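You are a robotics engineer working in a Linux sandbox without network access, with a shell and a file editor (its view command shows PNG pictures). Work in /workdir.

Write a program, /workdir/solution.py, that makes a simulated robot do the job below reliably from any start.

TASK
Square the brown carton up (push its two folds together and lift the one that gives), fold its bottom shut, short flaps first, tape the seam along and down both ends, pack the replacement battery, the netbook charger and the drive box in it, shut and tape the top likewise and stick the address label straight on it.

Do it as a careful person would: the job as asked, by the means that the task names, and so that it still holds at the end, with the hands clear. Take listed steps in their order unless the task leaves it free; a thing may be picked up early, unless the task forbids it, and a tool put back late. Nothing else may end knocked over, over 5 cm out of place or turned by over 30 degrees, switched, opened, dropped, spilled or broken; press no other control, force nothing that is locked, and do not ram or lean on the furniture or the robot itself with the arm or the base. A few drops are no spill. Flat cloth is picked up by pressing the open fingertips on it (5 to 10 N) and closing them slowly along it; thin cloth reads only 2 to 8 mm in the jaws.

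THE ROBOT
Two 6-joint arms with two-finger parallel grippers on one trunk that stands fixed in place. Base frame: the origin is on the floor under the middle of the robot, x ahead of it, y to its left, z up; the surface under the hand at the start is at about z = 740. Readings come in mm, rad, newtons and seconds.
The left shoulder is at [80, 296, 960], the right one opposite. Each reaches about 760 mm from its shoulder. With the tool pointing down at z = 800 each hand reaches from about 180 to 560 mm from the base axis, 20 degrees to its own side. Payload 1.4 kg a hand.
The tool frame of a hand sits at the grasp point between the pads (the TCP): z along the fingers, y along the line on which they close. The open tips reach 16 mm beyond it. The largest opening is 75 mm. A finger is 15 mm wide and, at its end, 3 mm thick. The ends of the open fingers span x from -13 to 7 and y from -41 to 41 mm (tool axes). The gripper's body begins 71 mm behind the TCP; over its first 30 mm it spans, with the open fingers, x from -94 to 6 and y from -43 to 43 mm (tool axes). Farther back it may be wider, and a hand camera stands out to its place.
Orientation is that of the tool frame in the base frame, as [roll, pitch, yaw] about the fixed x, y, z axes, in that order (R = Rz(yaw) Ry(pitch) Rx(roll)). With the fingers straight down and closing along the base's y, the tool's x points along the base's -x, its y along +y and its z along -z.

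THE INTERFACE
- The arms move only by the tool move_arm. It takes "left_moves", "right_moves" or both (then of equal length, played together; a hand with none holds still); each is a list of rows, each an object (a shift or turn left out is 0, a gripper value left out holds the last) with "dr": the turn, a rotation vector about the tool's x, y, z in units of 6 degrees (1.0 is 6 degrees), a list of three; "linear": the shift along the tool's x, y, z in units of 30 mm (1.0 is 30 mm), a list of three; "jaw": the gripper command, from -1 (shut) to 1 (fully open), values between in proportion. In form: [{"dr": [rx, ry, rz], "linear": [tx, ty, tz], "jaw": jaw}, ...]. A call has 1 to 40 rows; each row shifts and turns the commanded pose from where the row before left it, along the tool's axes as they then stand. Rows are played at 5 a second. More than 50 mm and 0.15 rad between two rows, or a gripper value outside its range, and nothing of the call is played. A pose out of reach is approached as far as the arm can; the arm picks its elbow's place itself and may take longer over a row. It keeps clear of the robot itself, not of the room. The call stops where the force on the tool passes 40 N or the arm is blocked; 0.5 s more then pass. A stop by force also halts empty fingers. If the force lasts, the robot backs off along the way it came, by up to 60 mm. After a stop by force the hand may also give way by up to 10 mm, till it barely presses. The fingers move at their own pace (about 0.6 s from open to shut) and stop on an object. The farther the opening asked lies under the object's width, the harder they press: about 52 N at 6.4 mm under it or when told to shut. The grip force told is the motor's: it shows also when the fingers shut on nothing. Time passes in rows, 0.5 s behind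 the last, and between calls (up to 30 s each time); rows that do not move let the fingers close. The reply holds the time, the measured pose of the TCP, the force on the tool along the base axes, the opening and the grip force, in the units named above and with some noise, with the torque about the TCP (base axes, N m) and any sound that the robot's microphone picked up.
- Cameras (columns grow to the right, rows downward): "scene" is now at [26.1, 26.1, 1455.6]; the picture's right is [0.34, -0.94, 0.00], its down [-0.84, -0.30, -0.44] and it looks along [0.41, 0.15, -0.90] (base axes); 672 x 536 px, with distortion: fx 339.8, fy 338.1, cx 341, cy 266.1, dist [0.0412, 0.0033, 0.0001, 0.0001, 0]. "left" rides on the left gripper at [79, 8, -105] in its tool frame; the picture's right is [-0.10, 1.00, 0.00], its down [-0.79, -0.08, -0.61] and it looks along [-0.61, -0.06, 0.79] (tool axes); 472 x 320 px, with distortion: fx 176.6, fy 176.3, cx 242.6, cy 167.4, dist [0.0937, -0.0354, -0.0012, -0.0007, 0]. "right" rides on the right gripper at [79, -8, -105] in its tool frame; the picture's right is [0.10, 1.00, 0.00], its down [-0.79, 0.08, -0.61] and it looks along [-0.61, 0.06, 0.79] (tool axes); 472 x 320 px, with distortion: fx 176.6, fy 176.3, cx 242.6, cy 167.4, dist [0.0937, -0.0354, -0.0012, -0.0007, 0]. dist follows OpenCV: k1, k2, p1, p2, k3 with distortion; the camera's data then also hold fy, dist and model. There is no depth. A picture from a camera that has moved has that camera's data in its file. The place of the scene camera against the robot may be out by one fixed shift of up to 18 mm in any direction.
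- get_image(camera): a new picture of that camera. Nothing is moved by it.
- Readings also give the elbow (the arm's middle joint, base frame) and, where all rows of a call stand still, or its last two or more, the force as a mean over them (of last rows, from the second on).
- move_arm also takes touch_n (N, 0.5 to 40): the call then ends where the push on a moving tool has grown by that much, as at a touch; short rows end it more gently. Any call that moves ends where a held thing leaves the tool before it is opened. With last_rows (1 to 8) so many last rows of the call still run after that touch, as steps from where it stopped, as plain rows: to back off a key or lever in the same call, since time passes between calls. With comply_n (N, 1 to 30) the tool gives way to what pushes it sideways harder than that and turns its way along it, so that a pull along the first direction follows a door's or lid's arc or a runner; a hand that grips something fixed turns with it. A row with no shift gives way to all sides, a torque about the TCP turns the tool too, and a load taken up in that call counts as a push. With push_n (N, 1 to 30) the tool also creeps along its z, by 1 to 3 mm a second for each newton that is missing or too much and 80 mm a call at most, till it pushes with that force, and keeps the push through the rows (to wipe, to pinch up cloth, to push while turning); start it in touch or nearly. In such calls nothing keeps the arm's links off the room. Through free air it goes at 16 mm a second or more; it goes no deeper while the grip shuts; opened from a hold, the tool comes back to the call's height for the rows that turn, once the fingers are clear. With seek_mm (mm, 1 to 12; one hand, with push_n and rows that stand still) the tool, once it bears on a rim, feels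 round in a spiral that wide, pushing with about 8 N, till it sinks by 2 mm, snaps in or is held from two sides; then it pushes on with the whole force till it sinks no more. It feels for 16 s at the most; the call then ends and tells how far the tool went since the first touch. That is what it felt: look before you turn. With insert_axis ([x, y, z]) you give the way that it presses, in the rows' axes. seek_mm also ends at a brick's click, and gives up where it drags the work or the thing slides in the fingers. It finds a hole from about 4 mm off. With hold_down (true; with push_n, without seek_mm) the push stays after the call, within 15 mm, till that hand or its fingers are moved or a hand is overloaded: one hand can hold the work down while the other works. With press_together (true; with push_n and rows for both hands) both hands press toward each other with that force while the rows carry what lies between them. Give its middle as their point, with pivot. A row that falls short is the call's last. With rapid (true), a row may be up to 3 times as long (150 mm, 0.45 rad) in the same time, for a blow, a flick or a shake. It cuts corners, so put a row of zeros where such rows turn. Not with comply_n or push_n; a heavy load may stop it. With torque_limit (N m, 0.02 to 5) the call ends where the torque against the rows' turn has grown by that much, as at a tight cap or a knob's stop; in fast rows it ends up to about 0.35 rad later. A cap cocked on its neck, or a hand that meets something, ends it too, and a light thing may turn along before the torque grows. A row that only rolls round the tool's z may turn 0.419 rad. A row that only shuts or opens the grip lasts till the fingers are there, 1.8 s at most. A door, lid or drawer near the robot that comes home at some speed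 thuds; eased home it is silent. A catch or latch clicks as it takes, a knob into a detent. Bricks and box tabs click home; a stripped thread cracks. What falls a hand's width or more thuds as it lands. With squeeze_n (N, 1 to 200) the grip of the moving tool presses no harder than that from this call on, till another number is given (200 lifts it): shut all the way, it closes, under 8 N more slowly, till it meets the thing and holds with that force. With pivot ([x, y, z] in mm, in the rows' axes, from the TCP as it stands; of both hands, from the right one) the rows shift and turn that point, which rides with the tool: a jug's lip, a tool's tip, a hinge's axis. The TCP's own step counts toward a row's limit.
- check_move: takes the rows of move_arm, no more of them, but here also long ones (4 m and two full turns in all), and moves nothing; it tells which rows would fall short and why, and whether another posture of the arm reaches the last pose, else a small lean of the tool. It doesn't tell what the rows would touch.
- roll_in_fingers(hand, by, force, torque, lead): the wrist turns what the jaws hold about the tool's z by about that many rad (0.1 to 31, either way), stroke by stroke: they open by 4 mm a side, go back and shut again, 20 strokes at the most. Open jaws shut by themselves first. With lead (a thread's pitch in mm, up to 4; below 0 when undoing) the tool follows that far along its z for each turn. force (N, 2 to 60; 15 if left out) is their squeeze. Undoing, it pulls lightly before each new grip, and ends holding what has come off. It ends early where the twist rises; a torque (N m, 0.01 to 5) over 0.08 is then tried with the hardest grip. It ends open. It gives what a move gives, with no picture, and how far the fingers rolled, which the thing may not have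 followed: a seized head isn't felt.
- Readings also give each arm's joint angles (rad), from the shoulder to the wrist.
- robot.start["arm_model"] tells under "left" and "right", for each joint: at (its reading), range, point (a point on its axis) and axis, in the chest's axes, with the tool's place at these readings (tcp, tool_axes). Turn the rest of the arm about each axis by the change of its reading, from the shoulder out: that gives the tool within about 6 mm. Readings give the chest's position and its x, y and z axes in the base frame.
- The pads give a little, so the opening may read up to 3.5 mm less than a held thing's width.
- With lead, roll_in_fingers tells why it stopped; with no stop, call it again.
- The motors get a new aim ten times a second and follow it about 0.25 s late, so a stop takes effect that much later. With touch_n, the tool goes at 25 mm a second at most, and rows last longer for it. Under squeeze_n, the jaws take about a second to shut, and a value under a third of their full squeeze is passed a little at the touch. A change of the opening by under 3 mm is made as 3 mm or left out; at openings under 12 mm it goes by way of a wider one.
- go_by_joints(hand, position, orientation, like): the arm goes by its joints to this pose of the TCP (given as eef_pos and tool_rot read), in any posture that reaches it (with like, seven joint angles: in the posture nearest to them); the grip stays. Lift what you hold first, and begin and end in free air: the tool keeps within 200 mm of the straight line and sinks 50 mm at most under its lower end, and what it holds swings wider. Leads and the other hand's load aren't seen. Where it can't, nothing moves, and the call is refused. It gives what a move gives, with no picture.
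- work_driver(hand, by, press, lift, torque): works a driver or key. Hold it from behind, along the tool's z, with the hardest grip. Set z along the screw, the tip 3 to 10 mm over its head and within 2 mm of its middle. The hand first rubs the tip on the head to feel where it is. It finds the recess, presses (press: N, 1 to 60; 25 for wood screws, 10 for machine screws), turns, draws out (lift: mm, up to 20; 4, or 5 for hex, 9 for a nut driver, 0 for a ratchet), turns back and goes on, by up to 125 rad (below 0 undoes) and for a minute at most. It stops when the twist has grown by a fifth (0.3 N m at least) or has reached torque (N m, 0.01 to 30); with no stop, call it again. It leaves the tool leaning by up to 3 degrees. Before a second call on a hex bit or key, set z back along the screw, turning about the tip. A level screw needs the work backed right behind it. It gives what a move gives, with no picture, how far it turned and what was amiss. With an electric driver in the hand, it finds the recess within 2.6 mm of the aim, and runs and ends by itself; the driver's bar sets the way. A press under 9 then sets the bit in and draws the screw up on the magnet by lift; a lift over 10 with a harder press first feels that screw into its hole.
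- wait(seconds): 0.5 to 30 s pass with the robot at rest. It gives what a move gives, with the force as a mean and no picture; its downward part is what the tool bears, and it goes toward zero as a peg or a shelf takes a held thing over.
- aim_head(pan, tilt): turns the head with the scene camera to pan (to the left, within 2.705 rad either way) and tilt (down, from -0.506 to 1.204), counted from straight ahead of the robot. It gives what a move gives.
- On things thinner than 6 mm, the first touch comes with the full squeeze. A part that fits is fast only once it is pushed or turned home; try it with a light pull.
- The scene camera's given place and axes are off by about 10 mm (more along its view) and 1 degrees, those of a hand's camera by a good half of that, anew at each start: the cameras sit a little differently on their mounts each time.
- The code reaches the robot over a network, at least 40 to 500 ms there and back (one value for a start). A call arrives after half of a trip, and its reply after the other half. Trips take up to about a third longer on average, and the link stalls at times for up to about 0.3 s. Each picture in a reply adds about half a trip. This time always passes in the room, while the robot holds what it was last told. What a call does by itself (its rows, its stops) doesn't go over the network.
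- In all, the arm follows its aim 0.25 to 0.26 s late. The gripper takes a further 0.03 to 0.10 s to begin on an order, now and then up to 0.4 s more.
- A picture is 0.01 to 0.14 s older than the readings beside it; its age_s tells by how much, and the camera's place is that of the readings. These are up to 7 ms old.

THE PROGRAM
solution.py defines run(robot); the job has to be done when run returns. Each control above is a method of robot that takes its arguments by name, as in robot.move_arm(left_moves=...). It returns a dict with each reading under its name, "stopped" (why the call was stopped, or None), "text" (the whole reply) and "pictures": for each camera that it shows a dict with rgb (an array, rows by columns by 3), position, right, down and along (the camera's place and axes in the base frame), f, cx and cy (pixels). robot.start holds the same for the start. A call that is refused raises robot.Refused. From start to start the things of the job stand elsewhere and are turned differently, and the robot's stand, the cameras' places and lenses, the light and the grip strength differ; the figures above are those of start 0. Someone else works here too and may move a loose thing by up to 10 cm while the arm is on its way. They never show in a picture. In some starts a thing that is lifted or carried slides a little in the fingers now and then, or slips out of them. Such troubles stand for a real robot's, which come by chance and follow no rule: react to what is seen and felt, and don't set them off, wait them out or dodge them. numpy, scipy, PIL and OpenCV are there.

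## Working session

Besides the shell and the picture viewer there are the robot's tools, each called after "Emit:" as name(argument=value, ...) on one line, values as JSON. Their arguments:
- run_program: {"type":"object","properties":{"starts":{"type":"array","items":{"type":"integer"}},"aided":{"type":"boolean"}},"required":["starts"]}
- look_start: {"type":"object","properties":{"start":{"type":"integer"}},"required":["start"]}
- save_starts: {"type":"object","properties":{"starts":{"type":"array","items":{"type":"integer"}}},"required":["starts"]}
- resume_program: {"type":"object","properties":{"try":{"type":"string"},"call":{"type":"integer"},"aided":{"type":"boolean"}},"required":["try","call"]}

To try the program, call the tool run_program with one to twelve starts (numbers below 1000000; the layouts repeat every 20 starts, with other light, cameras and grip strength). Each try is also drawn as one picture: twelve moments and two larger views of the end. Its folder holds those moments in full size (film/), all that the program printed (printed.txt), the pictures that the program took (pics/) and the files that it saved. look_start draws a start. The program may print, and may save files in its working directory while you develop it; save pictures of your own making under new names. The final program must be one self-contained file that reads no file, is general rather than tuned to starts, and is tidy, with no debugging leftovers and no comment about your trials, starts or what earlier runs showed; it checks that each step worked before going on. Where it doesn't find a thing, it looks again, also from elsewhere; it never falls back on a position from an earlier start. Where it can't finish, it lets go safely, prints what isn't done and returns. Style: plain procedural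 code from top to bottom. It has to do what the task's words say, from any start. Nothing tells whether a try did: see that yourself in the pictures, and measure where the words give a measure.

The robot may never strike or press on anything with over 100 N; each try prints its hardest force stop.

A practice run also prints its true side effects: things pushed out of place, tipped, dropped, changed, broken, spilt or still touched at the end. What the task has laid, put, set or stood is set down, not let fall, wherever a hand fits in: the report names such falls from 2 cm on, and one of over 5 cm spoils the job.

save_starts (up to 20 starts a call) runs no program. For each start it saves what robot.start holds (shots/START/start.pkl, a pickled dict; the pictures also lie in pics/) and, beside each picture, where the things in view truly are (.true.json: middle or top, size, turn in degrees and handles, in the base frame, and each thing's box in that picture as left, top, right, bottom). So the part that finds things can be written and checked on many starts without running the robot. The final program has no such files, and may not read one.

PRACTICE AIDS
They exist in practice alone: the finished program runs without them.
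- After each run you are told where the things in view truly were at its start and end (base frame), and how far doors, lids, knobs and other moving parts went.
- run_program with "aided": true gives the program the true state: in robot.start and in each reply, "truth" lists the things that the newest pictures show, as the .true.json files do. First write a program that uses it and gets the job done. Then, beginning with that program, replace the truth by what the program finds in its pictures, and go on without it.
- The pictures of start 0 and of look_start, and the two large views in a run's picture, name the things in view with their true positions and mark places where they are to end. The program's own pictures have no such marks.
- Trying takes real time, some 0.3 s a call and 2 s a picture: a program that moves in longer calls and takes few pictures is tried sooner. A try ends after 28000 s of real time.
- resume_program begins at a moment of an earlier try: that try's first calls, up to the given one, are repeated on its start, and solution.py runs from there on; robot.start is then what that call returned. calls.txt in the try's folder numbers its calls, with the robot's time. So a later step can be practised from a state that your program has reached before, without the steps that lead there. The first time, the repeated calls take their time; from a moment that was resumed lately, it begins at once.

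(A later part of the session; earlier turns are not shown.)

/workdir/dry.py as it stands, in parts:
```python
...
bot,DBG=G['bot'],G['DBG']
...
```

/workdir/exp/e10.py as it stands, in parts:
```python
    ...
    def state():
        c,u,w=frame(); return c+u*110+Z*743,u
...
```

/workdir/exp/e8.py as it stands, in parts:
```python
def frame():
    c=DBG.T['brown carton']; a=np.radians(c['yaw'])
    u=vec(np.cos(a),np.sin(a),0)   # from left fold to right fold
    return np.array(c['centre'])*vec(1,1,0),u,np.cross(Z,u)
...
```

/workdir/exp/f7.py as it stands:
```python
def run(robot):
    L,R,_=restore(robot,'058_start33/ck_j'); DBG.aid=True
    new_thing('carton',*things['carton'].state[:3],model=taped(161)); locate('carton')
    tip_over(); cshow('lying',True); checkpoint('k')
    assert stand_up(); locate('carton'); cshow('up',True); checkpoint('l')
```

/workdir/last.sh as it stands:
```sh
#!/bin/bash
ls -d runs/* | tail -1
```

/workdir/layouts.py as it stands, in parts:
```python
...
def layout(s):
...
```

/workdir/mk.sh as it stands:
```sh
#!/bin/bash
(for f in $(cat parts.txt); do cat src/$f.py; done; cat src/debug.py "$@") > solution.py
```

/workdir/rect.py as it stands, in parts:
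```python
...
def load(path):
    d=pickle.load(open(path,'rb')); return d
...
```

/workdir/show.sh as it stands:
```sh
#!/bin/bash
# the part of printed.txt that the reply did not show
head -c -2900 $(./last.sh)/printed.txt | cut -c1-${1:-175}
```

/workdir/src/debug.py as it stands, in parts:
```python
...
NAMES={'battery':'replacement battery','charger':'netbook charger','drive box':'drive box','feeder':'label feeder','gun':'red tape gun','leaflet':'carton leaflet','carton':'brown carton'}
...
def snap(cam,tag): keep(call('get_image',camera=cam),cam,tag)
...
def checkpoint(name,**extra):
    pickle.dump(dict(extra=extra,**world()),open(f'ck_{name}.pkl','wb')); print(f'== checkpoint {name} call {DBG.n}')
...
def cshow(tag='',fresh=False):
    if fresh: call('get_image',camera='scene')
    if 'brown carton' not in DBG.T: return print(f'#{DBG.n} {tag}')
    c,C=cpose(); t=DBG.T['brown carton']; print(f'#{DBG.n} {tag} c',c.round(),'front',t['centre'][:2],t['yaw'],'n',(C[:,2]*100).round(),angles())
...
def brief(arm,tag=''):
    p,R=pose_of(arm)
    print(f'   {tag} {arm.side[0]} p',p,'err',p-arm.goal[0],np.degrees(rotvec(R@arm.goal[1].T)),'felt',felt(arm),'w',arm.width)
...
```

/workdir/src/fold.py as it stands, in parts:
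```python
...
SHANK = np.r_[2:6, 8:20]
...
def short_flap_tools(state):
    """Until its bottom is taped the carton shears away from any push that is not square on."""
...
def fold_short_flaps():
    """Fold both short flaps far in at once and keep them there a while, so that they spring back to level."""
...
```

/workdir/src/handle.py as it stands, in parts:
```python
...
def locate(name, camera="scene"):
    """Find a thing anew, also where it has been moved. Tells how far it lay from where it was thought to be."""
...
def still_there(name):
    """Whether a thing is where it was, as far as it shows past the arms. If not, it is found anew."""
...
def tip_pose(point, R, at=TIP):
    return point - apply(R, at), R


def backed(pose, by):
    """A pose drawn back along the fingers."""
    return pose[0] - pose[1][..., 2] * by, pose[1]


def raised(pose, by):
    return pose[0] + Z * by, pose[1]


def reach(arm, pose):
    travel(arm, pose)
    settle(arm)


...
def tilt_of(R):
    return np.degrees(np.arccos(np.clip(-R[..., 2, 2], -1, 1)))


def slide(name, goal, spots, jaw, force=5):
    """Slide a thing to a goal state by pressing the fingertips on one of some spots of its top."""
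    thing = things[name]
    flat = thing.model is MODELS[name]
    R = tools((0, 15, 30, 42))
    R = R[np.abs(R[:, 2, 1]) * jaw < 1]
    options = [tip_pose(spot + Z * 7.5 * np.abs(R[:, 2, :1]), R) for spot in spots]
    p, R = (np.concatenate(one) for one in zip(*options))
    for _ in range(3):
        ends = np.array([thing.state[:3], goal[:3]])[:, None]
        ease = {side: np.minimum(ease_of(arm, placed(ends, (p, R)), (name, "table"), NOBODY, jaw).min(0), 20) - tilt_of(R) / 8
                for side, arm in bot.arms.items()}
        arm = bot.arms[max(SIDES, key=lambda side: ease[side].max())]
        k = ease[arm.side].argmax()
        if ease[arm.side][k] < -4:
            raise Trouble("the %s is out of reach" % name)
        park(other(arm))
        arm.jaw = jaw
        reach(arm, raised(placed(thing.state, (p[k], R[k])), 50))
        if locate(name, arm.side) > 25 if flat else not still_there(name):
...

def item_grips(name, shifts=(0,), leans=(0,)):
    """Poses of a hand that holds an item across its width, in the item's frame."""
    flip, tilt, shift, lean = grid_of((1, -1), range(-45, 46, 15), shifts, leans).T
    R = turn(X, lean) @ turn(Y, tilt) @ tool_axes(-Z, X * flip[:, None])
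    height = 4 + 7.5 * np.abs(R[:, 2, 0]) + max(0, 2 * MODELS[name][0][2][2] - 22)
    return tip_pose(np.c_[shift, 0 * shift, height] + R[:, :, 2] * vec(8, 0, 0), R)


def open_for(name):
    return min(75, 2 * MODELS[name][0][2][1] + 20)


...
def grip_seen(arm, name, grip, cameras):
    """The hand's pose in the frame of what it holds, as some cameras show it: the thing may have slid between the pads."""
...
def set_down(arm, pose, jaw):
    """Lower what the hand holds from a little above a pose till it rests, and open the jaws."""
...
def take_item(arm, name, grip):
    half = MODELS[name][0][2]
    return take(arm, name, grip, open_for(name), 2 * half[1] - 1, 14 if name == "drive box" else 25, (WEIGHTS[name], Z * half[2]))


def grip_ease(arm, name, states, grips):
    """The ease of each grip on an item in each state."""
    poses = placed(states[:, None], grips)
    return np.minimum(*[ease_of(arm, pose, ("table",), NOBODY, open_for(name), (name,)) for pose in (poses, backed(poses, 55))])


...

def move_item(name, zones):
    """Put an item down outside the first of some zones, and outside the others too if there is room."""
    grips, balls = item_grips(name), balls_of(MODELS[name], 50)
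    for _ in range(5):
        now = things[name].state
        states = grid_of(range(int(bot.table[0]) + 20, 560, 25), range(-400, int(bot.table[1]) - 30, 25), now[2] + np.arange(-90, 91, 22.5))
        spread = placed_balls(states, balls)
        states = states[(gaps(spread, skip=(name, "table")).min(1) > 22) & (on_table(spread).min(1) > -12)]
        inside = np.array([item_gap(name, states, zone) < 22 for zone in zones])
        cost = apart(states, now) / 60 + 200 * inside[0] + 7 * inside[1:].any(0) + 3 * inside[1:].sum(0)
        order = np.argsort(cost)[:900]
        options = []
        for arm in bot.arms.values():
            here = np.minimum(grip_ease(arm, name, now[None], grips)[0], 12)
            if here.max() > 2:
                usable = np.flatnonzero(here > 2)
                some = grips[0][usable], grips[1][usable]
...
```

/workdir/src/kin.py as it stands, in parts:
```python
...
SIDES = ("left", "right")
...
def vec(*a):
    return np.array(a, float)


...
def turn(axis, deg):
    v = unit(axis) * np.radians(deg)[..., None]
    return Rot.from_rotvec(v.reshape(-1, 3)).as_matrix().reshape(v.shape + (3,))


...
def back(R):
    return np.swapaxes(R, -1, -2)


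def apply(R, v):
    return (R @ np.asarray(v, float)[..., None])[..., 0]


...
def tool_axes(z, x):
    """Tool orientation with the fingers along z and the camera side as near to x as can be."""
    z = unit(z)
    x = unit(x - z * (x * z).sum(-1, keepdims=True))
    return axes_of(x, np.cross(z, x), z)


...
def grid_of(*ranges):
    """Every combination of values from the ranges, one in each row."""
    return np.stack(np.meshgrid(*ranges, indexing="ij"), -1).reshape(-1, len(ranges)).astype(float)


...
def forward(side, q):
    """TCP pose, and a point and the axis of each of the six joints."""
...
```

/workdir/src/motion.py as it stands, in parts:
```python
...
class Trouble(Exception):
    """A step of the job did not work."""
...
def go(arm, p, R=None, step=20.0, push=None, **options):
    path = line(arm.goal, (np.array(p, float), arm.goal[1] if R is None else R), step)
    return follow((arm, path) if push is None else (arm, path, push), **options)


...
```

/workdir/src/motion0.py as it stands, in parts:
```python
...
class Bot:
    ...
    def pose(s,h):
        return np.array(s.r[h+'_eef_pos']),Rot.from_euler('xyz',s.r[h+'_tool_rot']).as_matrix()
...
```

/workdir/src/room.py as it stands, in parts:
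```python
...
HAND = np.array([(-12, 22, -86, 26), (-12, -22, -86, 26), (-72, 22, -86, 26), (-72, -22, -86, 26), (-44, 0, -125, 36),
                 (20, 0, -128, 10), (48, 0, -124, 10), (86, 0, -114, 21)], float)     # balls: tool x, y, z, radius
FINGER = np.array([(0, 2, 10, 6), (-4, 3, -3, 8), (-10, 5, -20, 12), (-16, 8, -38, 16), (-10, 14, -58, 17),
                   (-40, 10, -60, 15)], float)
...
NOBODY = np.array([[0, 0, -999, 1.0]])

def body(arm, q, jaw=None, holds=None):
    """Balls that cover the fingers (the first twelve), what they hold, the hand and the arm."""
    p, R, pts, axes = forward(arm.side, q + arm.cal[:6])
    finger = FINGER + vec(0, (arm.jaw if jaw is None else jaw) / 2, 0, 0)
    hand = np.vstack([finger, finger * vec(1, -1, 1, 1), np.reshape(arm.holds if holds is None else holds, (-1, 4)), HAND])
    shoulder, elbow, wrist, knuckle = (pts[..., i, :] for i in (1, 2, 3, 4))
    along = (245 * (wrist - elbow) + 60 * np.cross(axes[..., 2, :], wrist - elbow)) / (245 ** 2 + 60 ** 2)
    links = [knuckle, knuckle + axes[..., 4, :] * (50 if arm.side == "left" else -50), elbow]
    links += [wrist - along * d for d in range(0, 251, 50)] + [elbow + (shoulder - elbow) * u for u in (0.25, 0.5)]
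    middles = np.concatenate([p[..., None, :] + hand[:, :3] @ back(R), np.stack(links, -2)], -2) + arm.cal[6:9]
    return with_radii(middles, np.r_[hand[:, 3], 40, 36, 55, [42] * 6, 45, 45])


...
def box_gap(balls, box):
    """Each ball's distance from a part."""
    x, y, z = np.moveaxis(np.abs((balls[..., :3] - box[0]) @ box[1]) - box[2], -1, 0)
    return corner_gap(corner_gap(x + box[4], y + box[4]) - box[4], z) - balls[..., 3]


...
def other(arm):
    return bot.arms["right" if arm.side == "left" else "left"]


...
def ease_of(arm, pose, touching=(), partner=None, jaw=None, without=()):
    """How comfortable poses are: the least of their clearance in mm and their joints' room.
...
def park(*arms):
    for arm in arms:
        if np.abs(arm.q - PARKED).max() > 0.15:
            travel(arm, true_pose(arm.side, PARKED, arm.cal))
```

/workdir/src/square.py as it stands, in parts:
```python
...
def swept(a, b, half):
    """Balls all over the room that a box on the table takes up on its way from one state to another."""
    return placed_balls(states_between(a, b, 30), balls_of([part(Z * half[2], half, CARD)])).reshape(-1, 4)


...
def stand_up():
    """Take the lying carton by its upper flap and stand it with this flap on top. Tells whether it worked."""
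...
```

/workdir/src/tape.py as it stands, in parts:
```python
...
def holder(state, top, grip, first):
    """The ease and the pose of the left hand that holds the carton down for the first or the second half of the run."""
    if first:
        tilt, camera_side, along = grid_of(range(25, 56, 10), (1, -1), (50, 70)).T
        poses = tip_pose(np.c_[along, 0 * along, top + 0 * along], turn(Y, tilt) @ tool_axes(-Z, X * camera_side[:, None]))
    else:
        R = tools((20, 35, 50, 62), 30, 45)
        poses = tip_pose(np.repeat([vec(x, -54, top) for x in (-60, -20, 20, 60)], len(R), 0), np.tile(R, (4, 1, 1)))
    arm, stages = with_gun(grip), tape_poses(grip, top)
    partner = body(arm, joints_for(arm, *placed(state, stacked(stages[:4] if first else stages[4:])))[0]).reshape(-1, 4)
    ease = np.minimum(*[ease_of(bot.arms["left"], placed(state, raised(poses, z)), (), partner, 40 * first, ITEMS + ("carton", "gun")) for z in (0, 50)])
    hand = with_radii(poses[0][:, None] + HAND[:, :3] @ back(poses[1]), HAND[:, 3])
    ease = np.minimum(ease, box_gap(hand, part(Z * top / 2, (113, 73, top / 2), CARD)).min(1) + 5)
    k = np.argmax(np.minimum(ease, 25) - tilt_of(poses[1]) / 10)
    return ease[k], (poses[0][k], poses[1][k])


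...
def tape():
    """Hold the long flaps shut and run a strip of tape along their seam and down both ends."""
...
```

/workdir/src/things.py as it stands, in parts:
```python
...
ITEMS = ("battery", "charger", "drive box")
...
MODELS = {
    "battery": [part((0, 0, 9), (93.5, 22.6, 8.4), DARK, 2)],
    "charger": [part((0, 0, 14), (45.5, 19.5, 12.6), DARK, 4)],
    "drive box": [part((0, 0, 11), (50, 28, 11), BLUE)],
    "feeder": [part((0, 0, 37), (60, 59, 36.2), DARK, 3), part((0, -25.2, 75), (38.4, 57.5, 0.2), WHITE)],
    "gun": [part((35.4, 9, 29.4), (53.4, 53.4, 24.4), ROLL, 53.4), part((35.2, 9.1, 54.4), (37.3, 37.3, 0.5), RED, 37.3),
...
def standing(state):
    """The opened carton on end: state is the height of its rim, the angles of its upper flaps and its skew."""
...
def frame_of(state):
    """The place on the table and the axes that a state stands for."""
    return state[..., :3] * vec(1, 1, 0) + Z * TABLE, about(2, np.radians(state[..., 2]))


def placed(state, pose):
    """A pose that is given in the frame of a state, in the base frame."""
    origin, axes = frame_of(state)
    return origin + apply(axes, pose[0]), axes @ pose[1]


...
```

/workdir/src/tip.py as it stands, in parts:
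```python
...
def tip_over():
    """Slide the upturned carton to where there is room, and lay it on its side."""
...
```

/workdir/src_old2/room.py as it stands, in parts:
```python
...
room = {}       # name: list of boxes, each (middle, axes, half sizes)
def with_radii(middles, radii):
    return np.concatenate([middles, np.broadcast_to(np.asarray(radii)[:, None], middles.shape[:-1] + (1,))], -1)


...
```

Emit:
resume_program(try="058_start33", call=493, aided=true)

```text
start 33: the program crashed; ended at 1064 s after 3 calls; force stops 0; side effects: none; picture: runs/059_start33/film.png
truly, at the start (base frame, mm): brown carton middle [249.0, 105.0, 742.0], turned -74.0 degrees; replacement battery middle [371.0, 323.0, 749.0], turned 168.0 degrees; brown carton inside top [211.0, 94.0, 813.0], turned -74.0 degrees; netbook charger middle [498.0, 48.0, 754.0], turned 109.0 degrees; drive box middle [516.0, 206.0, 751.0], turned 175.0 degrees; address label middle [506.0, -178.0, 815.0], turned -98.0 degrees; brown carton back wall middle [287.0, -30.0, 751.0], turned to 178.0 degrees (shut 90.0, open 0.0); brown carton back bottom flap middle [209.0, -52.0, 751.0], turned to 0.0 degrees (shut 90.0, open 0.0); brown carton back top flap middle [366.0, -8.0, 751.0], turned to 0.0 degrees (shut 90.0, open 0.0); brown carton left top flap middle [313.0, 165.0, 748.0], turned to 0.0 degrees (shut 90.0, open 0.0); brown carton front bottom flap middle [171.0, 83.0, 742.0], turned to 0.0 degrees (shut 90.0, open 0.0); brown carton left wall middle [238.0, 143.0, 748.0], turned to 2.0 degrees (shut 90.0, open 0.0); brown carton front top flap middle [328.0, 127.0, 742.0], turned to 0.0 degrees (shut 90.0, open 0.0); brown carton left bottom flap middle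 [164.0, 122.0, 748.0], turned to 0.0 degrees (shut 90.0, open 0.0); label feeder middle [531.0, -182.0, 777.0], turned -98.0 degrees; red tape gun middle [460.0, -357.0, 769.0], turned 2.0 degrees
truly, at the end (base frame, mm): brown carton middle [423.0, -65.0, 856.0], turned 0.0 degrees; replacement battery middle [371.0, 323.0, 749.0], turned 168.0 degrees; brown carton inside top [423.0, 7.0, 896.0], turned 0.0 degrees; netbook charger middle [551.0, 340.0, 754.0], turned 110.0 degrees; drive box middle [533.0, 239.0, 751.0], turned 152.0 degrees; address label middle [506.0, -178.0, 815.0], turned -98.0 degrees; folded blue t-shirt middle [313.0, -680.0, 771.0], turned -89.0 degrees; folded grey t-shirt middle [305.0, -688.0, 750.0], turned -91.0 degrees
truly, parts that move: brown carton back wall turns from 90 (shut) to 0 (open) degrees: 178 at the start, 178 to 178 on the way, 178 at the end; brown carton back bottom flap turns from 90 (shut) to 0 (open) degrees: 0 at the start, 0 to 90.6 on the way, 90.6 at the end; brown carton back top flap turns from 90 (shut) to 0 (open) degrees: 0 at the start, 0 to 0 on the way, 0 at the end; brown carton left top flap turns from 90 (shut) to 0 (open) degrees: 0 at the start, 0 to 1.3 on the way, 1.2 at the end; brown carton front bottom flap turns from 90 (shut) to 0 (open) degrees: 0 at the start, 0 to 90.5 on the way, 90.4 at the end; brown carton left wall turns from 90 (shut) to 0 (open) degrees: 2 at the start, 2 to 89 on the way, 88.7 at the end; brown carton front top flap turns from 90 (shut) to 0 (open) degrees: 0 at the start, 0 to 1.6 on the way, 1.4 at the end; brown carton left bottom flap turns from 90 (shut) to 0 (open) degrees: 0 at the start, 0 to 93.3 on the way, 92.6 at the end
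   fit carton scene 0.35 0.60 0.59 0.61 [428.8  11.4 181.7]
tipping [428.8 151.4 161.7] score 5 way 0 tools 25
Traceback (most recent call last):
  File "solution.py", line 1988, in run
    tip_over(); cshow('lying',True); checkpoint('k')
    ~~~~~~~~^^
  File "solution.py", line 1904, in tip_over
    slide("carton", goal, [vec(*trailing, 164)], 75, 4)
    ~~~~~^^^^^^^^^^^^^^^^^^^^^^^^^^^^^^^^^^^^^^^^^^^^^^
  File "solution.py", line 1041, in slide
    reach(arm, raised(placed(thing.state, (p[k], R[k])), 50))
    ~~~~~^^^^^^^^^^^^^^^^^^^^^^^^^^^^^^^^^^^^^^^^^^^^^^^^^^^^
  File "solution.py", line 998, in reach
    travel(arm, pose)
    ~~~~~~^^^^^^^^^^^
  File "solution.py", line 556, in travel
    raise Trouble("the %s arm finds no free way" % arm.side)
<run_path>.Trouble: the left arm finds no free way
```

```bash
cd /workdir; cat dry.py; python - <<'E'
s=open('src/handle.py').read()
s=s.replace('''        ends = np.array([thing.state[:3], goal[:3]])[:, None]
        ease = {side: np.minimum(ease_of(arm, placed(ends, (p, R)), (name, "table"), NOBODY, jaw).min(0), 20) - tilt_of(R) / 8
                for side, arm in bot.arms.items()}''','''        ends = placed(np.array([thing.state[:3], goal[:3]])[:, None], (p, R))
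        ease = {side: np.min([ease_of(arm, raised(ends, z), (name, "table"), NOBODY, jaw) for z in (0, 50)], axis=(0, 1)).clip(None, 20) - tilt_of(R) / 8
                for side, arm in bot.arms.items()}''')
open('src/handle.py','w').write(s)
E
```

```text
"""dry-run solution.py without the simulator: arms go exactly to their goals; reports joint margins / gaps per follow"""
import sys,pickle,glob,numpy as np
G={'__name__':'x'}; exec(open('solution.py').read(),G)
bot,DBG=G['bot'],G['DBG']
def mk(side): return G['SimpleNamespace'](side=side,bias=np.zeros(6),drive=np.zeros(6),cal=np.zeros(15),load=None,holds=(),push=np.zeros(3),point=G['TIP'],jaw=75.)
def call(name,**a): DBG.n+=1; return {'stopped':None}
def follow(*moves,**k):
    DBG.n+=1; n=max(len(m[1]) for m in moves); wm,wg,wa=99,99,99
    for i in range(n):
        for arm,path,*push in moves:
            arm.goal=path[min(i,len(path)-1)]; arm.q,m=G['joints_for'](arm,*arm.goal); wm=min(wm,np.degrees(m)); arm.aim=arm.goal
        B=[G['body'](a,a.q) for a in bot.arms.values()]
        wa=min(wa,G['ball_gap'](*B).min()); wg=min(wg,*[min(G['box_gap'](b,G['CHEST']).min(),G['box_gap'](b,G['NECK']).min()) for b in B])
    if wm<6 or wg<10 or wa<30: print(f'   !! call {DBG.n} {[m[0].side[0] for m in moves]} margin {wm:.0f} trunk {wg:.0f} arms {wa:.0f}',np.degrees(moves[0][0].q).round() if wm<6 else '')
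def restore(robot,path):
    d=pickle.load(open('/workdir/runs/'+path+'.pkl','rb')); bot.arms={s:mk(s) for s in G['SIDES']}
    for s,a in bot.arms.items(): vars(a).update(d['arms'][s])
    G['room'].update(d.get('room',{})); DBG.T=d['T']; DBG.n=d['n']
    return bot.arms['left'],bot.arms['right'],d['extra']
nop=lambda *a,**k:None
G.update(felt=lambda a:a.push+1e-3,call=call,follow=follow,restore=restore,snap=nop,checkpoint=nop,brief=nop,cshow=nop,carton=nop,settle=nop,show=nop)
_cf=G.get('cframe')
G['cframe']=lambda:(DBG.plan[0].copy(),DBG.plan[1],np.cross(G['Z'],DBG.plan[1])) if hasattr(DBG,'plan') else _cf()
DBG.dry=1; G['run'](None)
```

```bash
cd /workdir; export OMP_NUM_THREADS=1 OPENBLAS_NUM_THREADS=1; cat > dry.py <<'E'
"""dry-run solution.py without the simulator: arms go exactly to their goals, every look confirms the belief. usage: dry.py [layout]"""
import sys,pickle,glob,numpy as np,time
G={'__name__':'x'}; exec(open('solution.py').read(),G)
bot,DBG,things=G['bot'],G['DBG'],G['things']; NS=G['SimpleNamespace']
def mk(side): return NS(side=side,bias=np.zeros(6),drive=np.zeros(6),cal=np.zeros(15),load=None,holds=(),push=np.zeros(3),point=G['TIP'],jaw=75.,width=75.,q=G['PARKED'].copy(),force=np.zeros(3))
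def call(name,**a): DBG.n+=1; bot.reply={'stopped':None,'heard':'rip'}; return bot.reply
def follow(*moves,**k):
    DBG.n+=1; n=max(len(m[1]) for m in moves); wm,wg,wa,wt=99,99,99,99; bot.heard=getattr(bot,'heard',[])+['rip','snap']
    for i in range(n):
        for arm,path,*push in moves:
            if push: arm.push=np.array(push[0],float)
            arm.goal=path[min(i,len(path)-1)]; arm.q,m=G['joints_for'](arm,*arm.goal); wm=min(wm,np.degrees(m)); arm.aim=arm.goal; arm.width=max(arm.jaw,3)
        B=[G['body'](a,a.q) for a in bot.arms.values()]
        wa=min(wa,G['ball_gap'](*B).min()); wg=min(wg,*[min(G['box_gap'](b,G['CHEST']).min(),G['box_gap'](b,G['NECK']).min()) for b in B])
        wt=min([wt]+[G['thing_gap'](np.vstack(B),things[t]).min() for t in ('leaflet','feeder') if t in things])
    if wm<2 or wg<3 or wa<22 or wt<3:
        f=sys._getframe(1); names=[]
        while f and len(names)<3: names.append(f.f_code.co_name); f=f.f_back
        print(f'   !! {DBG.n} {names} {[m[0].side[0] for m in moves]} margin {wm:.0f} trunk {wg:.0f} arms {wa:.0f} fixed {wt:.0f}',np.degrees(moves[0][0].q).round() if wm<2 else '')
def set_jaw(arm,w,**k): arm.jaw=w; arm.width=max(w,sys._getframe(1).f_locals.get('width',3))
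def restore(robot,path):
    d=pickle.load(open('/workdir/runs/'+path+'.pkl','rb')); bot.arms={s:mk(s) for s in G['SIDES']}; G['set_world'](d)
    return bot.arms['left'],bot.arms['right'],d['extra']
def connect(robot):
    bot.arms={s:mk(s) for s in G['SIDES']}
    for a in bot.arms.values(): a.goal=a.aim=G['pose_of'](a)
    return bot.arms['left'],bot.arms['right']
def survey():
    exec(open('layouts.py').read(),G); G['glob']=glob; assert G['layout'](int(sys.argv[1]))
nop=lambda *a,**k:None
G.update(felt=lambda a:a.push+1e-3,call=call,follow=follow,restore=restore,set_jaw=set_jaw,connect=connect,survey=survey,look=nop,refit=lambda *a:0.7,grip_seen=lambda a,n,g,c:g,
  **{n:nop for n in 'snap checkpoint brief cshow settle tshow flapshow heldshow errs views'.split()})
if 'DRY' in G: G['DRY'](G)
DBG.dry=1; t=time.time(); G['run'](None); print('dry end, calls',DBG.n,'cpu %.0f'%(time.time()-t))
E
./mk.sh exp/f7.py; sed -i "s/new_thing('carton',\*things\['carton'\].state\[:3\],model/new_thing('carton',428.8,11.4,181.7,model/" exp/f7.py; ./mk.sh exp/f7.py; python dry.py
```

```text
tipping [428.8 151.4 161.7] score 5 way 0 tools 25
tipping [428.8 151.4 161.7] score 15 way 0 tools 25
[(array([-0.4,  0.6, -0.7]), array([ 0.9,  0.1, -0.4])), (array([-0.2, -0.8, -0.6]), array([ 1. , -0.3,  0. ]))]
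landing 14.78810723896135 left 1 [410.  40. 195.]
3
dry end, calls 526 cpu 12
```

Emit:
resume_program(try="058_start33", call=493, aided=true)

```text
start 33: the program ran to its end; ended at 1259 s after 77 calls; force stops 0; side effects: none; picture: runs/060_start33/film.png
truly, at the start (base frame, mm): brown carton middle [249.0, 105.0, 742.0], turned -74.0 degrees; replacement battery middle [371.0, 323.0, 749.0], turned 168.0 degrees; brown carton inside top [211.0, 94.0, 813.0], turned -74.0 degrees; netbook charger middle [498.0, 48.0, 754.0], turned 109.0 degrees; drive box middle [516.0, 206.0, 751.0], turned 175.0 degrees; address label middle [506.0, -178.0, 815.0], turned -98.0 degrees; brown carton back wall middle [287.0, -30.0, 751.0], turned to 178.0 degrees (shut 90.0, open 0.0); brown carton back bottom flap middle [209.0, -52.0, 751.0], turned to 0.0 degrees (shut 90.0, open 0.0); brown carton back top flap middle [366.0, -8.0, 751.0], turned to 0.0 degrees (shut 90.0, open 0.0); brown carton left top flap middle [313.0, 165.0, 748.0], turned to 0.0 degrees (shut 90.0, open 0.0); brown carton front bottom flap middle [171.0, 83.0, 742.0], turned to 0.0 degrees (shut 90.0, open 0.0); brown carton left wall middle [238.0, 143.0, 748.0], turned to 2.0 degrees (shut 90.0, open 0.0); brown carton front top flap middle [328.0, 127.0, 742.0], turned to 0.0 degrees (shut 90.0, open 0.0); brown carton left bottom flap middle [164.0, 122.0, 748.0], turned to 0.0 degrees (shut 90.0, open 0.0); label feeder middle [531.0, -182.0, 777.0], turned -98.0 degrees; red tape gun middle [460.0, -357.0, 769.0], turned 2.0 degrees
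truly, at the end (base frame, mm): brown carton middle [391.0, 121.0, 787.0], turned 0.0 degrees; replacement battery middle [371.0, 323.0, 749.0], turned 168.0 degrees; brown carton inside top [391.0, 50.0, 748.0], turned 0.0 degrees; netbook charger middle [551.0, 340.0, 754.0], turned 110.0 degrees; drive box middle [533.0, 239.0, 751.0], turned 152.0 degrees; address label middle [506.0, -178.0, 815.0], turned -98.0 degrees; folded blue t-shirt middle [313.0, -680.0, 771.0], turned -89.0 degrees; folded grey t-shirt middle [305.0, -688.0, 750.0], turned -91.0 degrees
truly, parts that move: brown carton back wall turns from 90 (shut) to 0 (open) degrees: 178 at the start, 91.3 to 178 on the way, 91.3 at the end; brown carton back bottom flap turns from 90 (shut) to 0 (open) degrees: 0 at the start, 0 to 90.6 on the way, 90.3 at the end; brown carton back top flap turns from 90 (shut) to 0 (open) degrees: 0 at the start, -5.6 to 25.9 on the way, -0.7 at the end; brown carton left top flap turns from 90 (shut) to 0 (open) degrees: 0 at the start, 0 to 1.2 on the way, 1.2 at the end; brown carton front bottom flap turns from 90 (shut) to 0 (open) degrees: 0 at the start, 0 to 90.4 on the way, 90.3 at the end; brown carton left wall turns from 90 (shut) to 0 (open) degrees: 2 at the start, 2 to 88.7 on the way, 88.7 at the end; brown carton front top flap turns from 90 (shut) to 0 (open) degrees: 0 at the start, -0.9 to 1.4 on the way, 1.2 at the end; brown carton left bottom flap turns from 90 (shut) to 0 (open) degrees: 0 at the start, 0 to 92.6 on the way, 90 at the end
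 w 0.0
#528 tip34 c [398.  64. 878.] front [378.0, 9.0] -18.0 n [ 18.  53. -83.] bbf:90 fbf:90 lbf:91 lw:88 rbf:93
    l p [413.2 130.9 953.7] err [ 0.3 -0.9  1. ] [-0.1  0.4  0.4] felt [ 0.   0.1 -0.1] w 0.0
    r p [363.4 -20.5 827.7] err [-4.3 -1.8 -7.4] [-0.3  1.   0.6] felt [ 0.3 -1.5  1. ] w 0.0
#530 tip43 c [390.  40. 882.] front [378.0, 9.0] -18.0 n [ 25.  73. -63.] bbf:90 fbf:90 lbf:91 lw:88 rbf:93
    l p [403.3 101.7 957.5] err [ 0.  -1.5  0.7] [-0.2  0.5  0.5] felt [-0.   0.4  0.1] w 0.0
    r p [358.3 -33.3 824.5] err [-5.3 -2.4 -8.4] [-0.5  1.1  0.5] felt [ 0.3 -1.5  1.3] w 0.0
#532 low c [380.   4. 868.] front [378.0, 9.0] -18.0 n [ 29.  95. -13.] bbf:90 fbf:90 lbf:91 lw:88 rbf:93
    r p [355.6 -57.6 756.1] err [ 1.2  0.3 -2.7] [ 0.  -0.6  0.4] felt [-0.5 -1.9  1.1] w 0.0
#534 out c [376.  -2. 861.] front [378.0, 9.0] -18.0 n [31. 95. -0.] bbf:90 fbf:90 lbf:91 lw:88 rbf:93
    r p [ 331.6 -113.   753.4] err [-3.3  1.8 -2.4] [0.9 0.2 0.7] felt [-0.5 -3.3  0.9] w 0.0
   fit carton scene 0.67 [371.8 -11.8 162.3  94.   -0.5  -2.2  -0.1  -6.6  -1.7]
#540 lying c [376.  -2. 861.] front [378.0, 9.0] -18.0 n [31. 95. -0.] bbf:90 fbf:90 lbf:91 lw:88 rbf:93
== checkpoint k call 540
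landing 14.143085585426064 left 1 [390.  40. 180.]
   fit carton scene 0.68 [371.3 -10.4 161.1  94.   -1.3  -2.4  -0.1 -11.6  -2.2]
   jaw 32 31.9 flap in tool [ -3. -21.  27.] err [-7. -2. -8.] bbf:90 btf:12 fbf:90 lbf:91 lw:88 rbf:93
   jaw 0 5.5 flap in tool [ -6. -11.  44.] err [-9. -7.  9.] bbf:90 btf:-5 fbf:90 lbf:90 lw:88 rbf:91
#555 shut c [ 344. -108.  826.] front [352.0, -76.0] -17.0 n [26. 85. 45.] bbf:90 btf:-5 fbf:90 lbf:90 lw:88 rbf:91
5.5
#559 hang c [396.  64. 816.] front [395.0, 134.0] 0.0 n [-4. 25. 97.] bbf:90 fbf:90 lbf:90 lw:88 rbf:90
#561 touch c [398.  74. 796.] front [395.0, 146.0] 1.0 n [ -5.   5. 100.] bbf:90 btf:10 fbf:90 lbf:90 lw:88 rbf:90
    l p [391.2  27.8 922.4] err [ 1.2 -1.8  2.1] [-0.1 -0.4  0.7] felt [-0.2 -0.  -0.5] w 2.5
   jaw 42 41.6 flap in tool [-0. 13. 12.] err [ 4.  1. 12.] bbf:90 fbf:90 lbf:90 lw:88 rbf:90
#564 down c [392.  50. 787.] front [391.0, 122.0] 0.0 n [ -0.  -0. 100.] bbf:90 fbf:90 lbf:90 lw:88 rbf:90
    l p [393.7 -32.1 883.8] err [ 3.7  1.1 11.7] [-0.4 -1.4  0.2] felt [-0.7 -1.4 -3.5] w 41.6
   fit carton scene 0.59 0.51 0.52 0.52 [392.3  47.6 180.   94.   -3.1   0.4  -1.8   1.   -0.7]
#570 up c [392.  50. 787.] front [391.0, 121.0] 0.0 n [ -0.  -0. 100.] bbf:90 fbf:90 lbf:90 lw:88 rbf:90
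== checkpoint l call 570
```

```bash
cd /workdir; ./show.sh 170
```

```text
   fit carton scene 0.47 0.47 0.37 0.41 [429.5  12.2 181.2]
tipping [429.5 152.2 161.2] score 5 way 0 tools 25
   fit carton scene 0.61 0.61 0.61 [427.6  11.3 181.5]
#508 slid c [424. 144. 856.] front [400.0, 76.0] -18.0 n [  -0.   -0. -100.] bbf:90 fbf:90 lbf:92 lw:88 rbf:95
   fit carton scene 0.56 0.54 0.57 0.57 [425.  149.7 161.2]
tipping [425.  149.7 161.2] score 15 way 0 tools 26
   fit carton scene 0.58 0.59 0.59 [424.9 149.4 160.7]
== checkpoint t call 521
```

View /workdir/runs/060_start33/film.png

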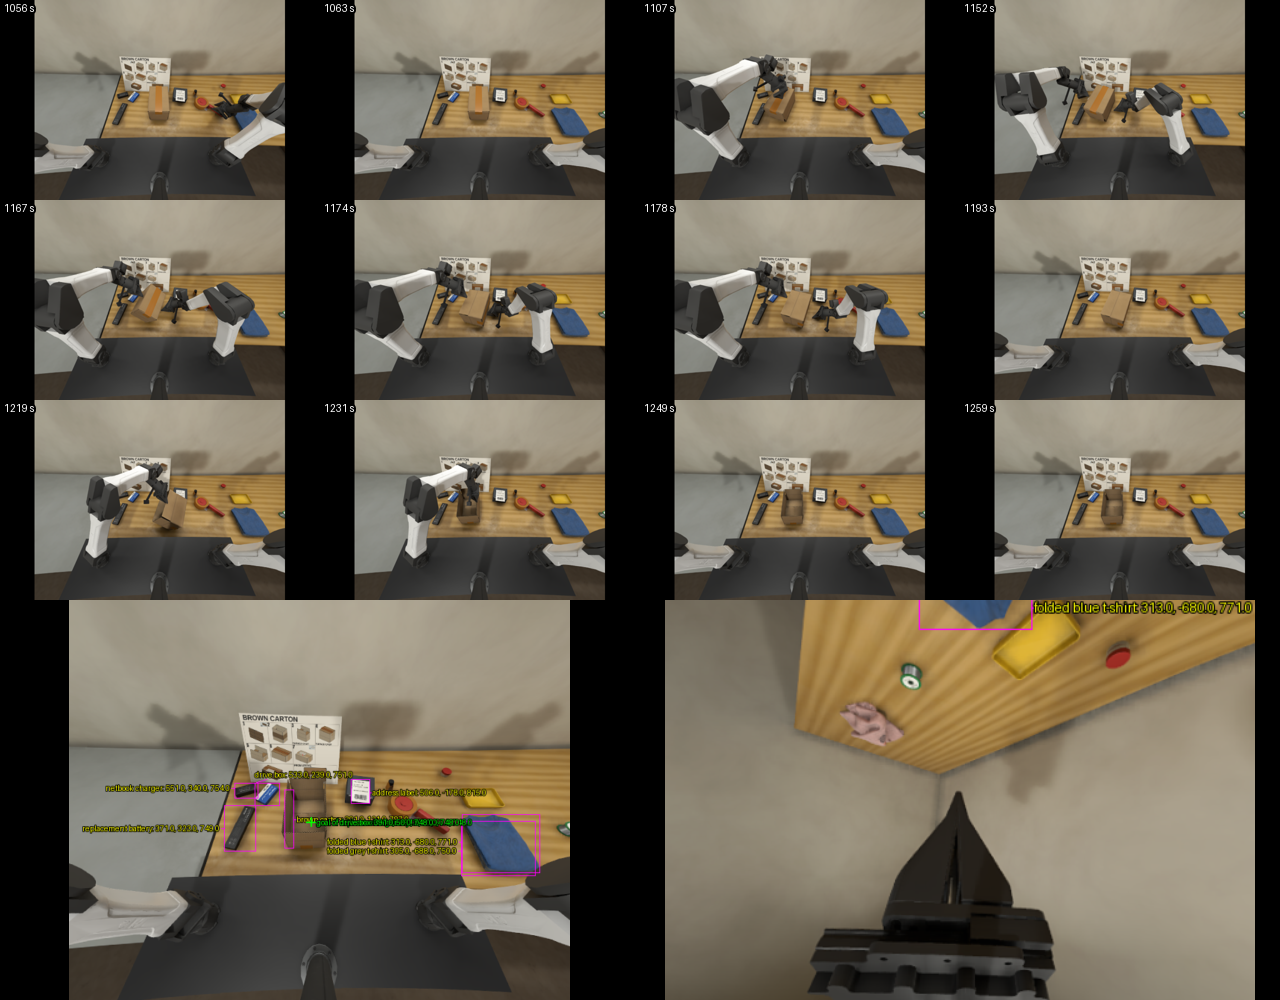

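```bash
cd /workdir; export OMP_NUM_THREADS=1 OPENBLAS_NUM_THREADS=1; python - <<'E'
s=open('src/handle.py').read()
a=s.index('def item_grips'); b=s.index('def open_for')
s=s[:a]+'''def item_grips(name, tilts=range(-45, 46, 15), shifts=(0,)):
    """Poses of a hand that holds an item across its width, in the item's frame."""
    flip, tilt, shift = grid_of((1, -1), tilts, shifts).T
    R = turn(Y, tilt) @ tool_axes(-Z, X * flip[:, None])
    height = 4 + 7.5 * np.abs(R[:, 2, 0]) + max(0, 2 * MODELS[name][0][2][2] - 22)
    return tip_pose(np.c_[shift, 0 * shift, height] + R[:, :, 2] * vec(8, 0, 0), R)


'''+s[b:]
open('src/handle.py','w').write(s)
s=open('src/room.py').read()
s=s.replace('''def body(arm, q, jaw=None, holds=None):
    """Balls that cover the fingers (the first twelve), what they hold, the hand and the arm."""
    p, R, pts, axes = forward(arm.side, q + arm.cal[:6])
    finger = FINGER + vec(0, (arm.jaw if jaw is None else jaw) / 2, 0, 0)
    hand = np.vstack([finger, finger * vec(1, -1, 1, 1), np.reshape(arm.holds if holds is None else holds, (-1, 4)), HAND])
''','''def hand_balls(jaw, holds=()):
    """Balls that cover the fingers (the first twelve), what they hold and the hand, in the tool's axes."""
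    finger = FINGER + vec(0, jaw / 2, 0, 0)
    return np.vstack([finger, finger * vec(1, -1, 1, 1), np.reshape(holds, (-1, 4)), HAND])


def balls_at(pose, balls):
    return with_radii(pose[0][..., None, :] + balls[:, :3] @ back(pose[1]), balls[:, 3])


def body(arm, q, jaw=None, holds=None):
    """The balls of the hand, and then those of the arm."""
    p, R, pts, axes = forward(arm.side, q + arm.cal[:6])
    hand = hand_balls(arm.jaw if jaw is None else jaw, arm.holds if holds is None else holds)
''')
open('src/room.py','w').write(s)
s=open('src/tape.py').read()
s=s.replace('''    hand = with_radii(poses[0][:, None] + HAND[:, :3] @ back(poses[1]), HAND[:, 3])
    ease = np.minimum(ease, box_gap(hand, part''','''    ease = np.minimum(ease, box_gap(balls_at(poses, HAND), part''')
open('src/tape.py','w').write(s)
E
cat > src/pack.py <<'E'

# ---------------------------------------------------------------- packing
# All three items lie on the carton's floor, where the short flaps can be folded down over them.

SLOTS = {"battery": vec(0, 37), "charger": vec(53, -30), "drive box": vec(-50, -28)}
FLOOR = 7.0


def laying(name, slot):
    """Grips on an item, the hand's poses that lay it in a slot of the carton, leaning away from the wall, and their clearance."""
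    half = MODELS[name][0][2]
    p, R = item_grips(name, range(-30, 31, 6), (-14, 0, 14))
    k, about_turn, lean = grid_of(range(len(p)), (0, 180), (11, 16, 21)).astype(int).T
    axes = turn(X, lean * np.sign(slot[1])) @ turn(Z, about_turn)
    poses = np.r_[slot, FLOOR] + Z * half[1] * np.sin(np.radians(lean))[:, None] + apply(axes, p[k]), axes @ R[k]
    balls = balls_at(poses, hand_balls(2 * half[1] + 12))[:, SHANK.tolist()]
    gap = np.min([box_gap(balls, piece) for piece in standing([94, 0, 0, 0, 0, 0])], axis=(0, 2))
    keep = gap > gap.max() - 7
    return (p[k][keep], R[k][keep]), (poses[0][keep], poses[1][keep]), (gap - np.abs(p[k, 0] + 8 * R[k, 0, 2]) / 7)[keep]


def entering(poses):
    """The hand over the carton's middle, then inside it over the slot, then at the slot."""
    middle = poses[0] * vec(0.2, 0.4, 0)
    return [(poses[0] - middle + Z * z, poses[1]) for z in (178, 50)] + [poses]


def packing_ease(arm, states, poses):
    return np.min([ease_of(arm, placed(states, pose), (), NOBODY, 60, ITEMS + ("carton",)) for pose in entering(poses)], axis=0)
E
sed -i 's/tip$/tip pack/' parts.txt; cat > t23.py <<'E'
exec(open('off.py').read()); exec(open('layouts.py').read())
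layout(6)
for n in ITEMS:
    g,p,gap=laying(n,SLOTS[n]); k=gap.argmax(); print(n,len(gap),gap.max().round(),'z',p[1][k][:,2].round(2)*10,'x',p[1][k][:,0].round(2)*10,p[0][k],g[0][k])
    for st in [(455,0,150),(455,-80,150),(425,40,175),(390,40,180),(380,40,90),(370,0,120)]:
        out=[]
        for sx in (1,-1):
            for sy in (1,-1):
                g,p,gap=laying(n,SLOTS[n]*vec(sx,sy)); out.append('%3d/%3d'%tuple(np.minimum(packing_ease(a,vec(*st),p),gap+5).max() for a in (L,R)))
        print('  ',st,*out)
E
python t23.py
```

```text
battery 36 3.0 z [ 0.   3.6 -9.3] x [10.  0.  0.] [ 0.  29.8 33.8] [ 0.  0. 20.]
   (455, 0, 150)   2/-85   2/  8   2/-85   2/  8
   (455, -80, 150)   1/-60   1/  8   1/-60   1/  8
   (425, 40, 175)   7/-63   2/  8   7/-63   2/  8
   (390, 40, 180)   7/  1   2/  8   7/  1   2/  8
   (380, 40, 90)   1/  1   7/  8   1/  1   7/  8
   (370, 0, 120)   2/-75   7/  8   2/-75   7/  8
charger 26 11.0 z [ 5.  -3.1 -8.1] x [8.7 1.8 4.7] [ 49.  -21.1  37.1] [-4.   0.  24.8]
   (455, 0, 150) -114/  8 -117/-99  11/ 13  11/-79
   (455, -80, 150) -115/ 11 -134/-99 -74/ 11 -50/  6
   (425, 40, 175) -97/-70 -81/-103  11/ 11  11/-63
   (390, 40, 180) -83/-70   1/-105  11/ 11  11/  3
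   (380, 40, 90)  10/ 11 -81/ 11  11/-72  11/-102
   (370, 0, 120) -90/ 13 -98/-57  11/ 12  11/-98
drive box 62 5.0 z [-4.1 -3.3 -8.5] x [ 9.1 -1.5 -3.8] [-46.7 -20.2  37.3] [ 3.3  0.  21.7]
   (455, 0, 150)   8/ 10  10/-81   6/  8   6/-83
   (455, -80, 150) -72/ 10   8/  5   5/  9   5/-57
   (425, 40, 175)  10/ 10  10/-62   5/  7   7/-69
   (390, 40, 180)  10/ 10  10/  4   5/  7   7/  5
   (380, 40, 90)  10/  7   8/  5   9/ 10   5/  5
   (370, 0, 120)  10/ 10  10/-76   7/ 10   6/-62
```

```bash
cd /workdir; export OMP_NUM_THREADS=1 OPENBLAS_NUM_THREADS=1; cat > src/pack.py <<'E'

# ---------------------------------------------------------------- packing
# All three items lie on the carton's floor, where the short flaps can be folded down over them.

SLOTS = {"battery": vec(0, 34), "charger": vec(53, -26), "drive box": vec(-50, -27)}
FLOOR = 7.0


def within(frame, pose):
    return frame[0] + apply(frame[1], pose[0]), frame[1] @ pose[1]


def picked(poses, k):
    return poses[0][k], poses[1][k]


def laying(name, slot):
    """Ways to lay an item in a slot of the carton, leaning away from the wall: the grips, the item's poses and the hand's clearance."""
    half = MODELS[name][0][2]
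    grips = item_grips(name, range(-30, 31, 6), (-14, 0, 14))
    k, about_turn, lean = grid_of(range(len(grips[0])), (0, 180), (11, 16, 21, 25)).astype(int).T
    grips = picked(grips, k)
    laid = np.r_[slot, FLOOR] + Z * half[1] * np.sin(np.radians(lean))[:, None], turn(X, lean * np.sign(slot[1])) @ turn(Z, about_turn)
    balls = balls_at(within(laid, grips), hand_balls(2 * half[1] + 12)[SHANK])
    gap = np.min([box_gap(balls, piece) + 4 * (piece[0][2] > 94) for piece in standing([94, 0, 0, 0, 0, 0])[:8]], axis=(0, 2))
    gap = np.minimum(gap, 12) - np.abs(grips[0][:, 0] + 8 * grips[1][:, 0, 2]) / 7 - lean / 10
    keep = gap > gap.max() - 7
    return picked(grips, keep), picked(laid, keep), gap[keep]


def entering(poses):
    """The hand high over the carton, then inside it over the slot, then at the slot."""
    return [(poses[0] * vec(0.85, 0.6, 1) + Z * z, poses[1]) for z in (176, 50)] + [poses]


def packing_score(arm, states, way):
    grips, laid, gap = way
    ease = np.min([ease_of(arm, placed(states[:, None], pose), (), NOBODY, 60, ITEMS + ("carton",)) for pose in entering(within(laid, grips))], axis=0)
    return np.minimum(ease, 8) + gap


def packing_plan(states):
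    """For each state of the carton, how well the left hand can pack it, and how the slots are then mirrored."""
    mirrors = grid_of((1, -1), (1, -1))
    scores = np.array([np.min([packing_score(bot.arms["left"], states, laying(name, slot * mirror)).max(1) for name, slot in SLOTS.items()], axis=0)
                       for mirror in mirrors])
    return scores.max(0), mirrors[scores.argmax(0)]


def pack_item(name, slot):
    """Put an item in its slot. Tells whether it is there."""
    carton, way = things["carton"], laying(name, slot)
    scores = {side: packing_score(arm, carton.state[None, :3], way)[0] for side, arm in bot.arms.items()}
    reachable = {side: scores[side] + np.minimum(grip_ease(arm, name, things[name].state[None], way[0])[0] - 6, 0) * 2 for side, arm in bot.arms.items()}
    arm = bot.arms[max(SIDES, key=lambda side: reachable[side].max())]
    print('pack',name,slot,arm.side,[v.max().round() for v in (*scores.values(),*reachable.values())])
    if reachable[arm.side].max() < 3:
        arm = bot.arms[max(SIDES, key=lambda side: scores[side].max())]
        move_item(name, [swept(carton.state, carton.state, (130, 110, 30))], (arm, picked(way[0], np.argsort(-scores[arm.side])[:8])))
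        return False
    grip, laid = (picked(poses, reachable[arm.side].argmax()) for poses in way[:2])
    park(other(arm))
    if not take_item(arm, name, grip):
        return False
    go(arm, *raised(arm.goal, 45), step=10)
    still_there("carton")
    reach(arm, placed(carton.state, entering(within(laid, grip))[0]))
    grip = grip_seen(arm, name, grip, (arm.side,))
    above, inside, end = (placed(carton.state, pose) for pose in entering(within(laid, grip)))
    go(arm, *above, step=8)
    go(arm, *inside, step=9)
    cshow('in',DBG.aid); brief(arm)
    go(arm, *raised(end, 26), step=6)
    set_down(arm, end, 2 * MODELS[name][0][2][1] + 12)
    cshow('laid',DBG.aid); brief(arm); 
    go(arm, *backed(end, 22), step=5, learn=False)
    go(arm, *inside, step=8)
    go(arm, *above, step=12)
    snap(arm.side,'laid_'+name[:3]); cshow('out'); t=DBG.T[NAMES[name]]; o,F=frame_of(carton.state); print('   true in carton',(t['centre']-o)@F,t['yaw'],t.get('tilt'))
    return True


def pack():
    mirror = packing_plan(things["carton"].state[None, :3])[1][0]
    for name, slot in SLOTS.items():
        if name in things and not any(pack_item(name, slot * mirror) for _ in range(5)):
            raise Trouble("the %s could not be packed" % name)
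E
python - <<'E'
s=open('src/handle.py').read()
s=s.replace('''def move_item(name, zones):
    """Put an item down outside the first of some zones, and outside the others too if there is room."""''','''def move_item(name, zones, handy=None):
    """Put an item down outside the first of some zones, and outside the others too if there is room.

    With handy, an arm and some grips, it is put where this arm can take it by one of these."""''')
s=s.replace('''        inside = np.array([item_gap''','''        if handy:
            states = states[grip_ease(handy[0], name, states, handy[1]).max(1) > 10]
        inside = np.array([item_gap''')
open('src/handle.py','w').write(s)
E
cat > t23.py <<'E'
exec(open('off.py').read()); exec(open('layouts.py').read())
layout(6)
for n in ITEMS:
    g,p,gap=laying(n,SLOTS[n]); k=gap.argmax(); print(n,len(gap),gap.max().round(),within(p,g)[1][k][:,2].round(2)*10)
for az in (90,120,135,150,170):
    st=grid_of((340,380,420,455),(-80,0,80,160),(az,)).astype(float); t=time.time(); print(az,packing_plan(st)[0].round(),'t%.1f'%(time.time()-t)); print('   ',vec(*[short_flap_tools(np.r_[s,94])[0] for s in st]).round())
E
python t23.py
cat > exp/f8.py <<'E'
def run(robot):
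    L,R,_=restore(robot,'060_start33/ck_l'); DBG.aid=True
    pack(); locate('carton'); cshow('packed',True); checkpoint('m')
    assert fold_short_flaps(); locate('carton'); cshow('short',True); checkpoint('n')
E
./mk.sh exp/f8.py; python dry.py
```

```text
battery 76 5.0 [ 0.   3.6 -9.3]
charger 52 10.0 [ 5.  -3.1 -8.1]
drive box 74 6.0 [-5.  -3.7 -7.8]
90 [ 10.  12.  12.  12.   6.  10.  11.  11. -64. -49.  11.   9. -66. -54.   6. -50.] t0.4
    [30. 30. 30. 27. 30. 30. 30. 28. 30. 30. 30. 29. 30. 30. 30. 27.]
120 [ 7. 12. 12. 12.  7. 12. 12. 12.  6. 12. 12. 12.  6.  7. 12. 12.] t0.3
    [18. 26. 29. 25. 19. 20. 20. 19. 19. 19. 19. 15. 19. 18. 15. 15.]
135 [  7.  12.  12.  12.   7.  10.  12.  12.   7.   7.  12.  12. -60.   7.  12.  12.] t0.4
    [ 11.  12.  12.  12.  16.  18.  18.  14.  15.  15.  15.  12.  15.  15.  15. -99.]
150 [10. 11. 12. 12.  7. 12. 12. 12.  6.  7. 12. 12.  6.  7.  7. 12.] t0.4
    [ 10.  10.  11.   9.  10.  10.   9.   5.  13.  12.  11. -80.  15.  15.  -0. -99.]
170 [  6.   7.  11.  12.   6.  12.  12.  12. -57.  11.  12.  12. -71.   7.  12.  12.] t0.4
    [  7.   8.   8.  -1.   9.   9.  -3. -68.  11.  -6. -26. -99.  -4.  -9. -58. -99.]
pack battery [ 0. 34.] left [np.float64(12.0), np.float64(1.0), np.float64(12.0), np.float64(-366.0)]
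take battery left 44.2
   true in carton [  21.4 -275.4    9. ] 168.0 0
pack charger [ 53. -26.] left [np.float64(14.0), np.float64(14.0), np.float64(14.0), np.float64(-522.0)]
take charger left 38.0
   true in carton [-158.6 -292.5   14. ] 110.0 0
pack drive box [-50. -27.] left [np.float64(13.0), np.float64(13.0), np.float64(13.0), np.float64(-400.0)]
take drive box left 55.0
   true in carton [-140.6 -191.4   11. ] 152.0 0
drag [392.3  47.6 180. ] [404.6  20.  140.3] left -1.0 1.0 10.0 0.0 82 7
tools 13 [-5.  0. -9.] [ 9. -0. -5.] [ 3. -4. -9.] [ 5.  8. -2.]
     [ 1.8 -1.5 -0.8] [-0. -0.  0.] [-1.8  1.5 -0.8] [0. 0. 0.]
     [ 2.2 -1.8 -4.8] [-0. -0.  0.] [-2.2  1.8 -4.8] [-0.  0.  0.]
     [-3.6  3.  -3. ] [ 0. -0.  0.] [ 3.7 -3.  -3. ] [ 0. -0. -0.]
     [-3.6  3.  -3. ] [ 0. -0.  0.] [ 3.7 -3.  -3. ] [ 0. -0. -0.]
dry end, calls 639 cpu 3
```

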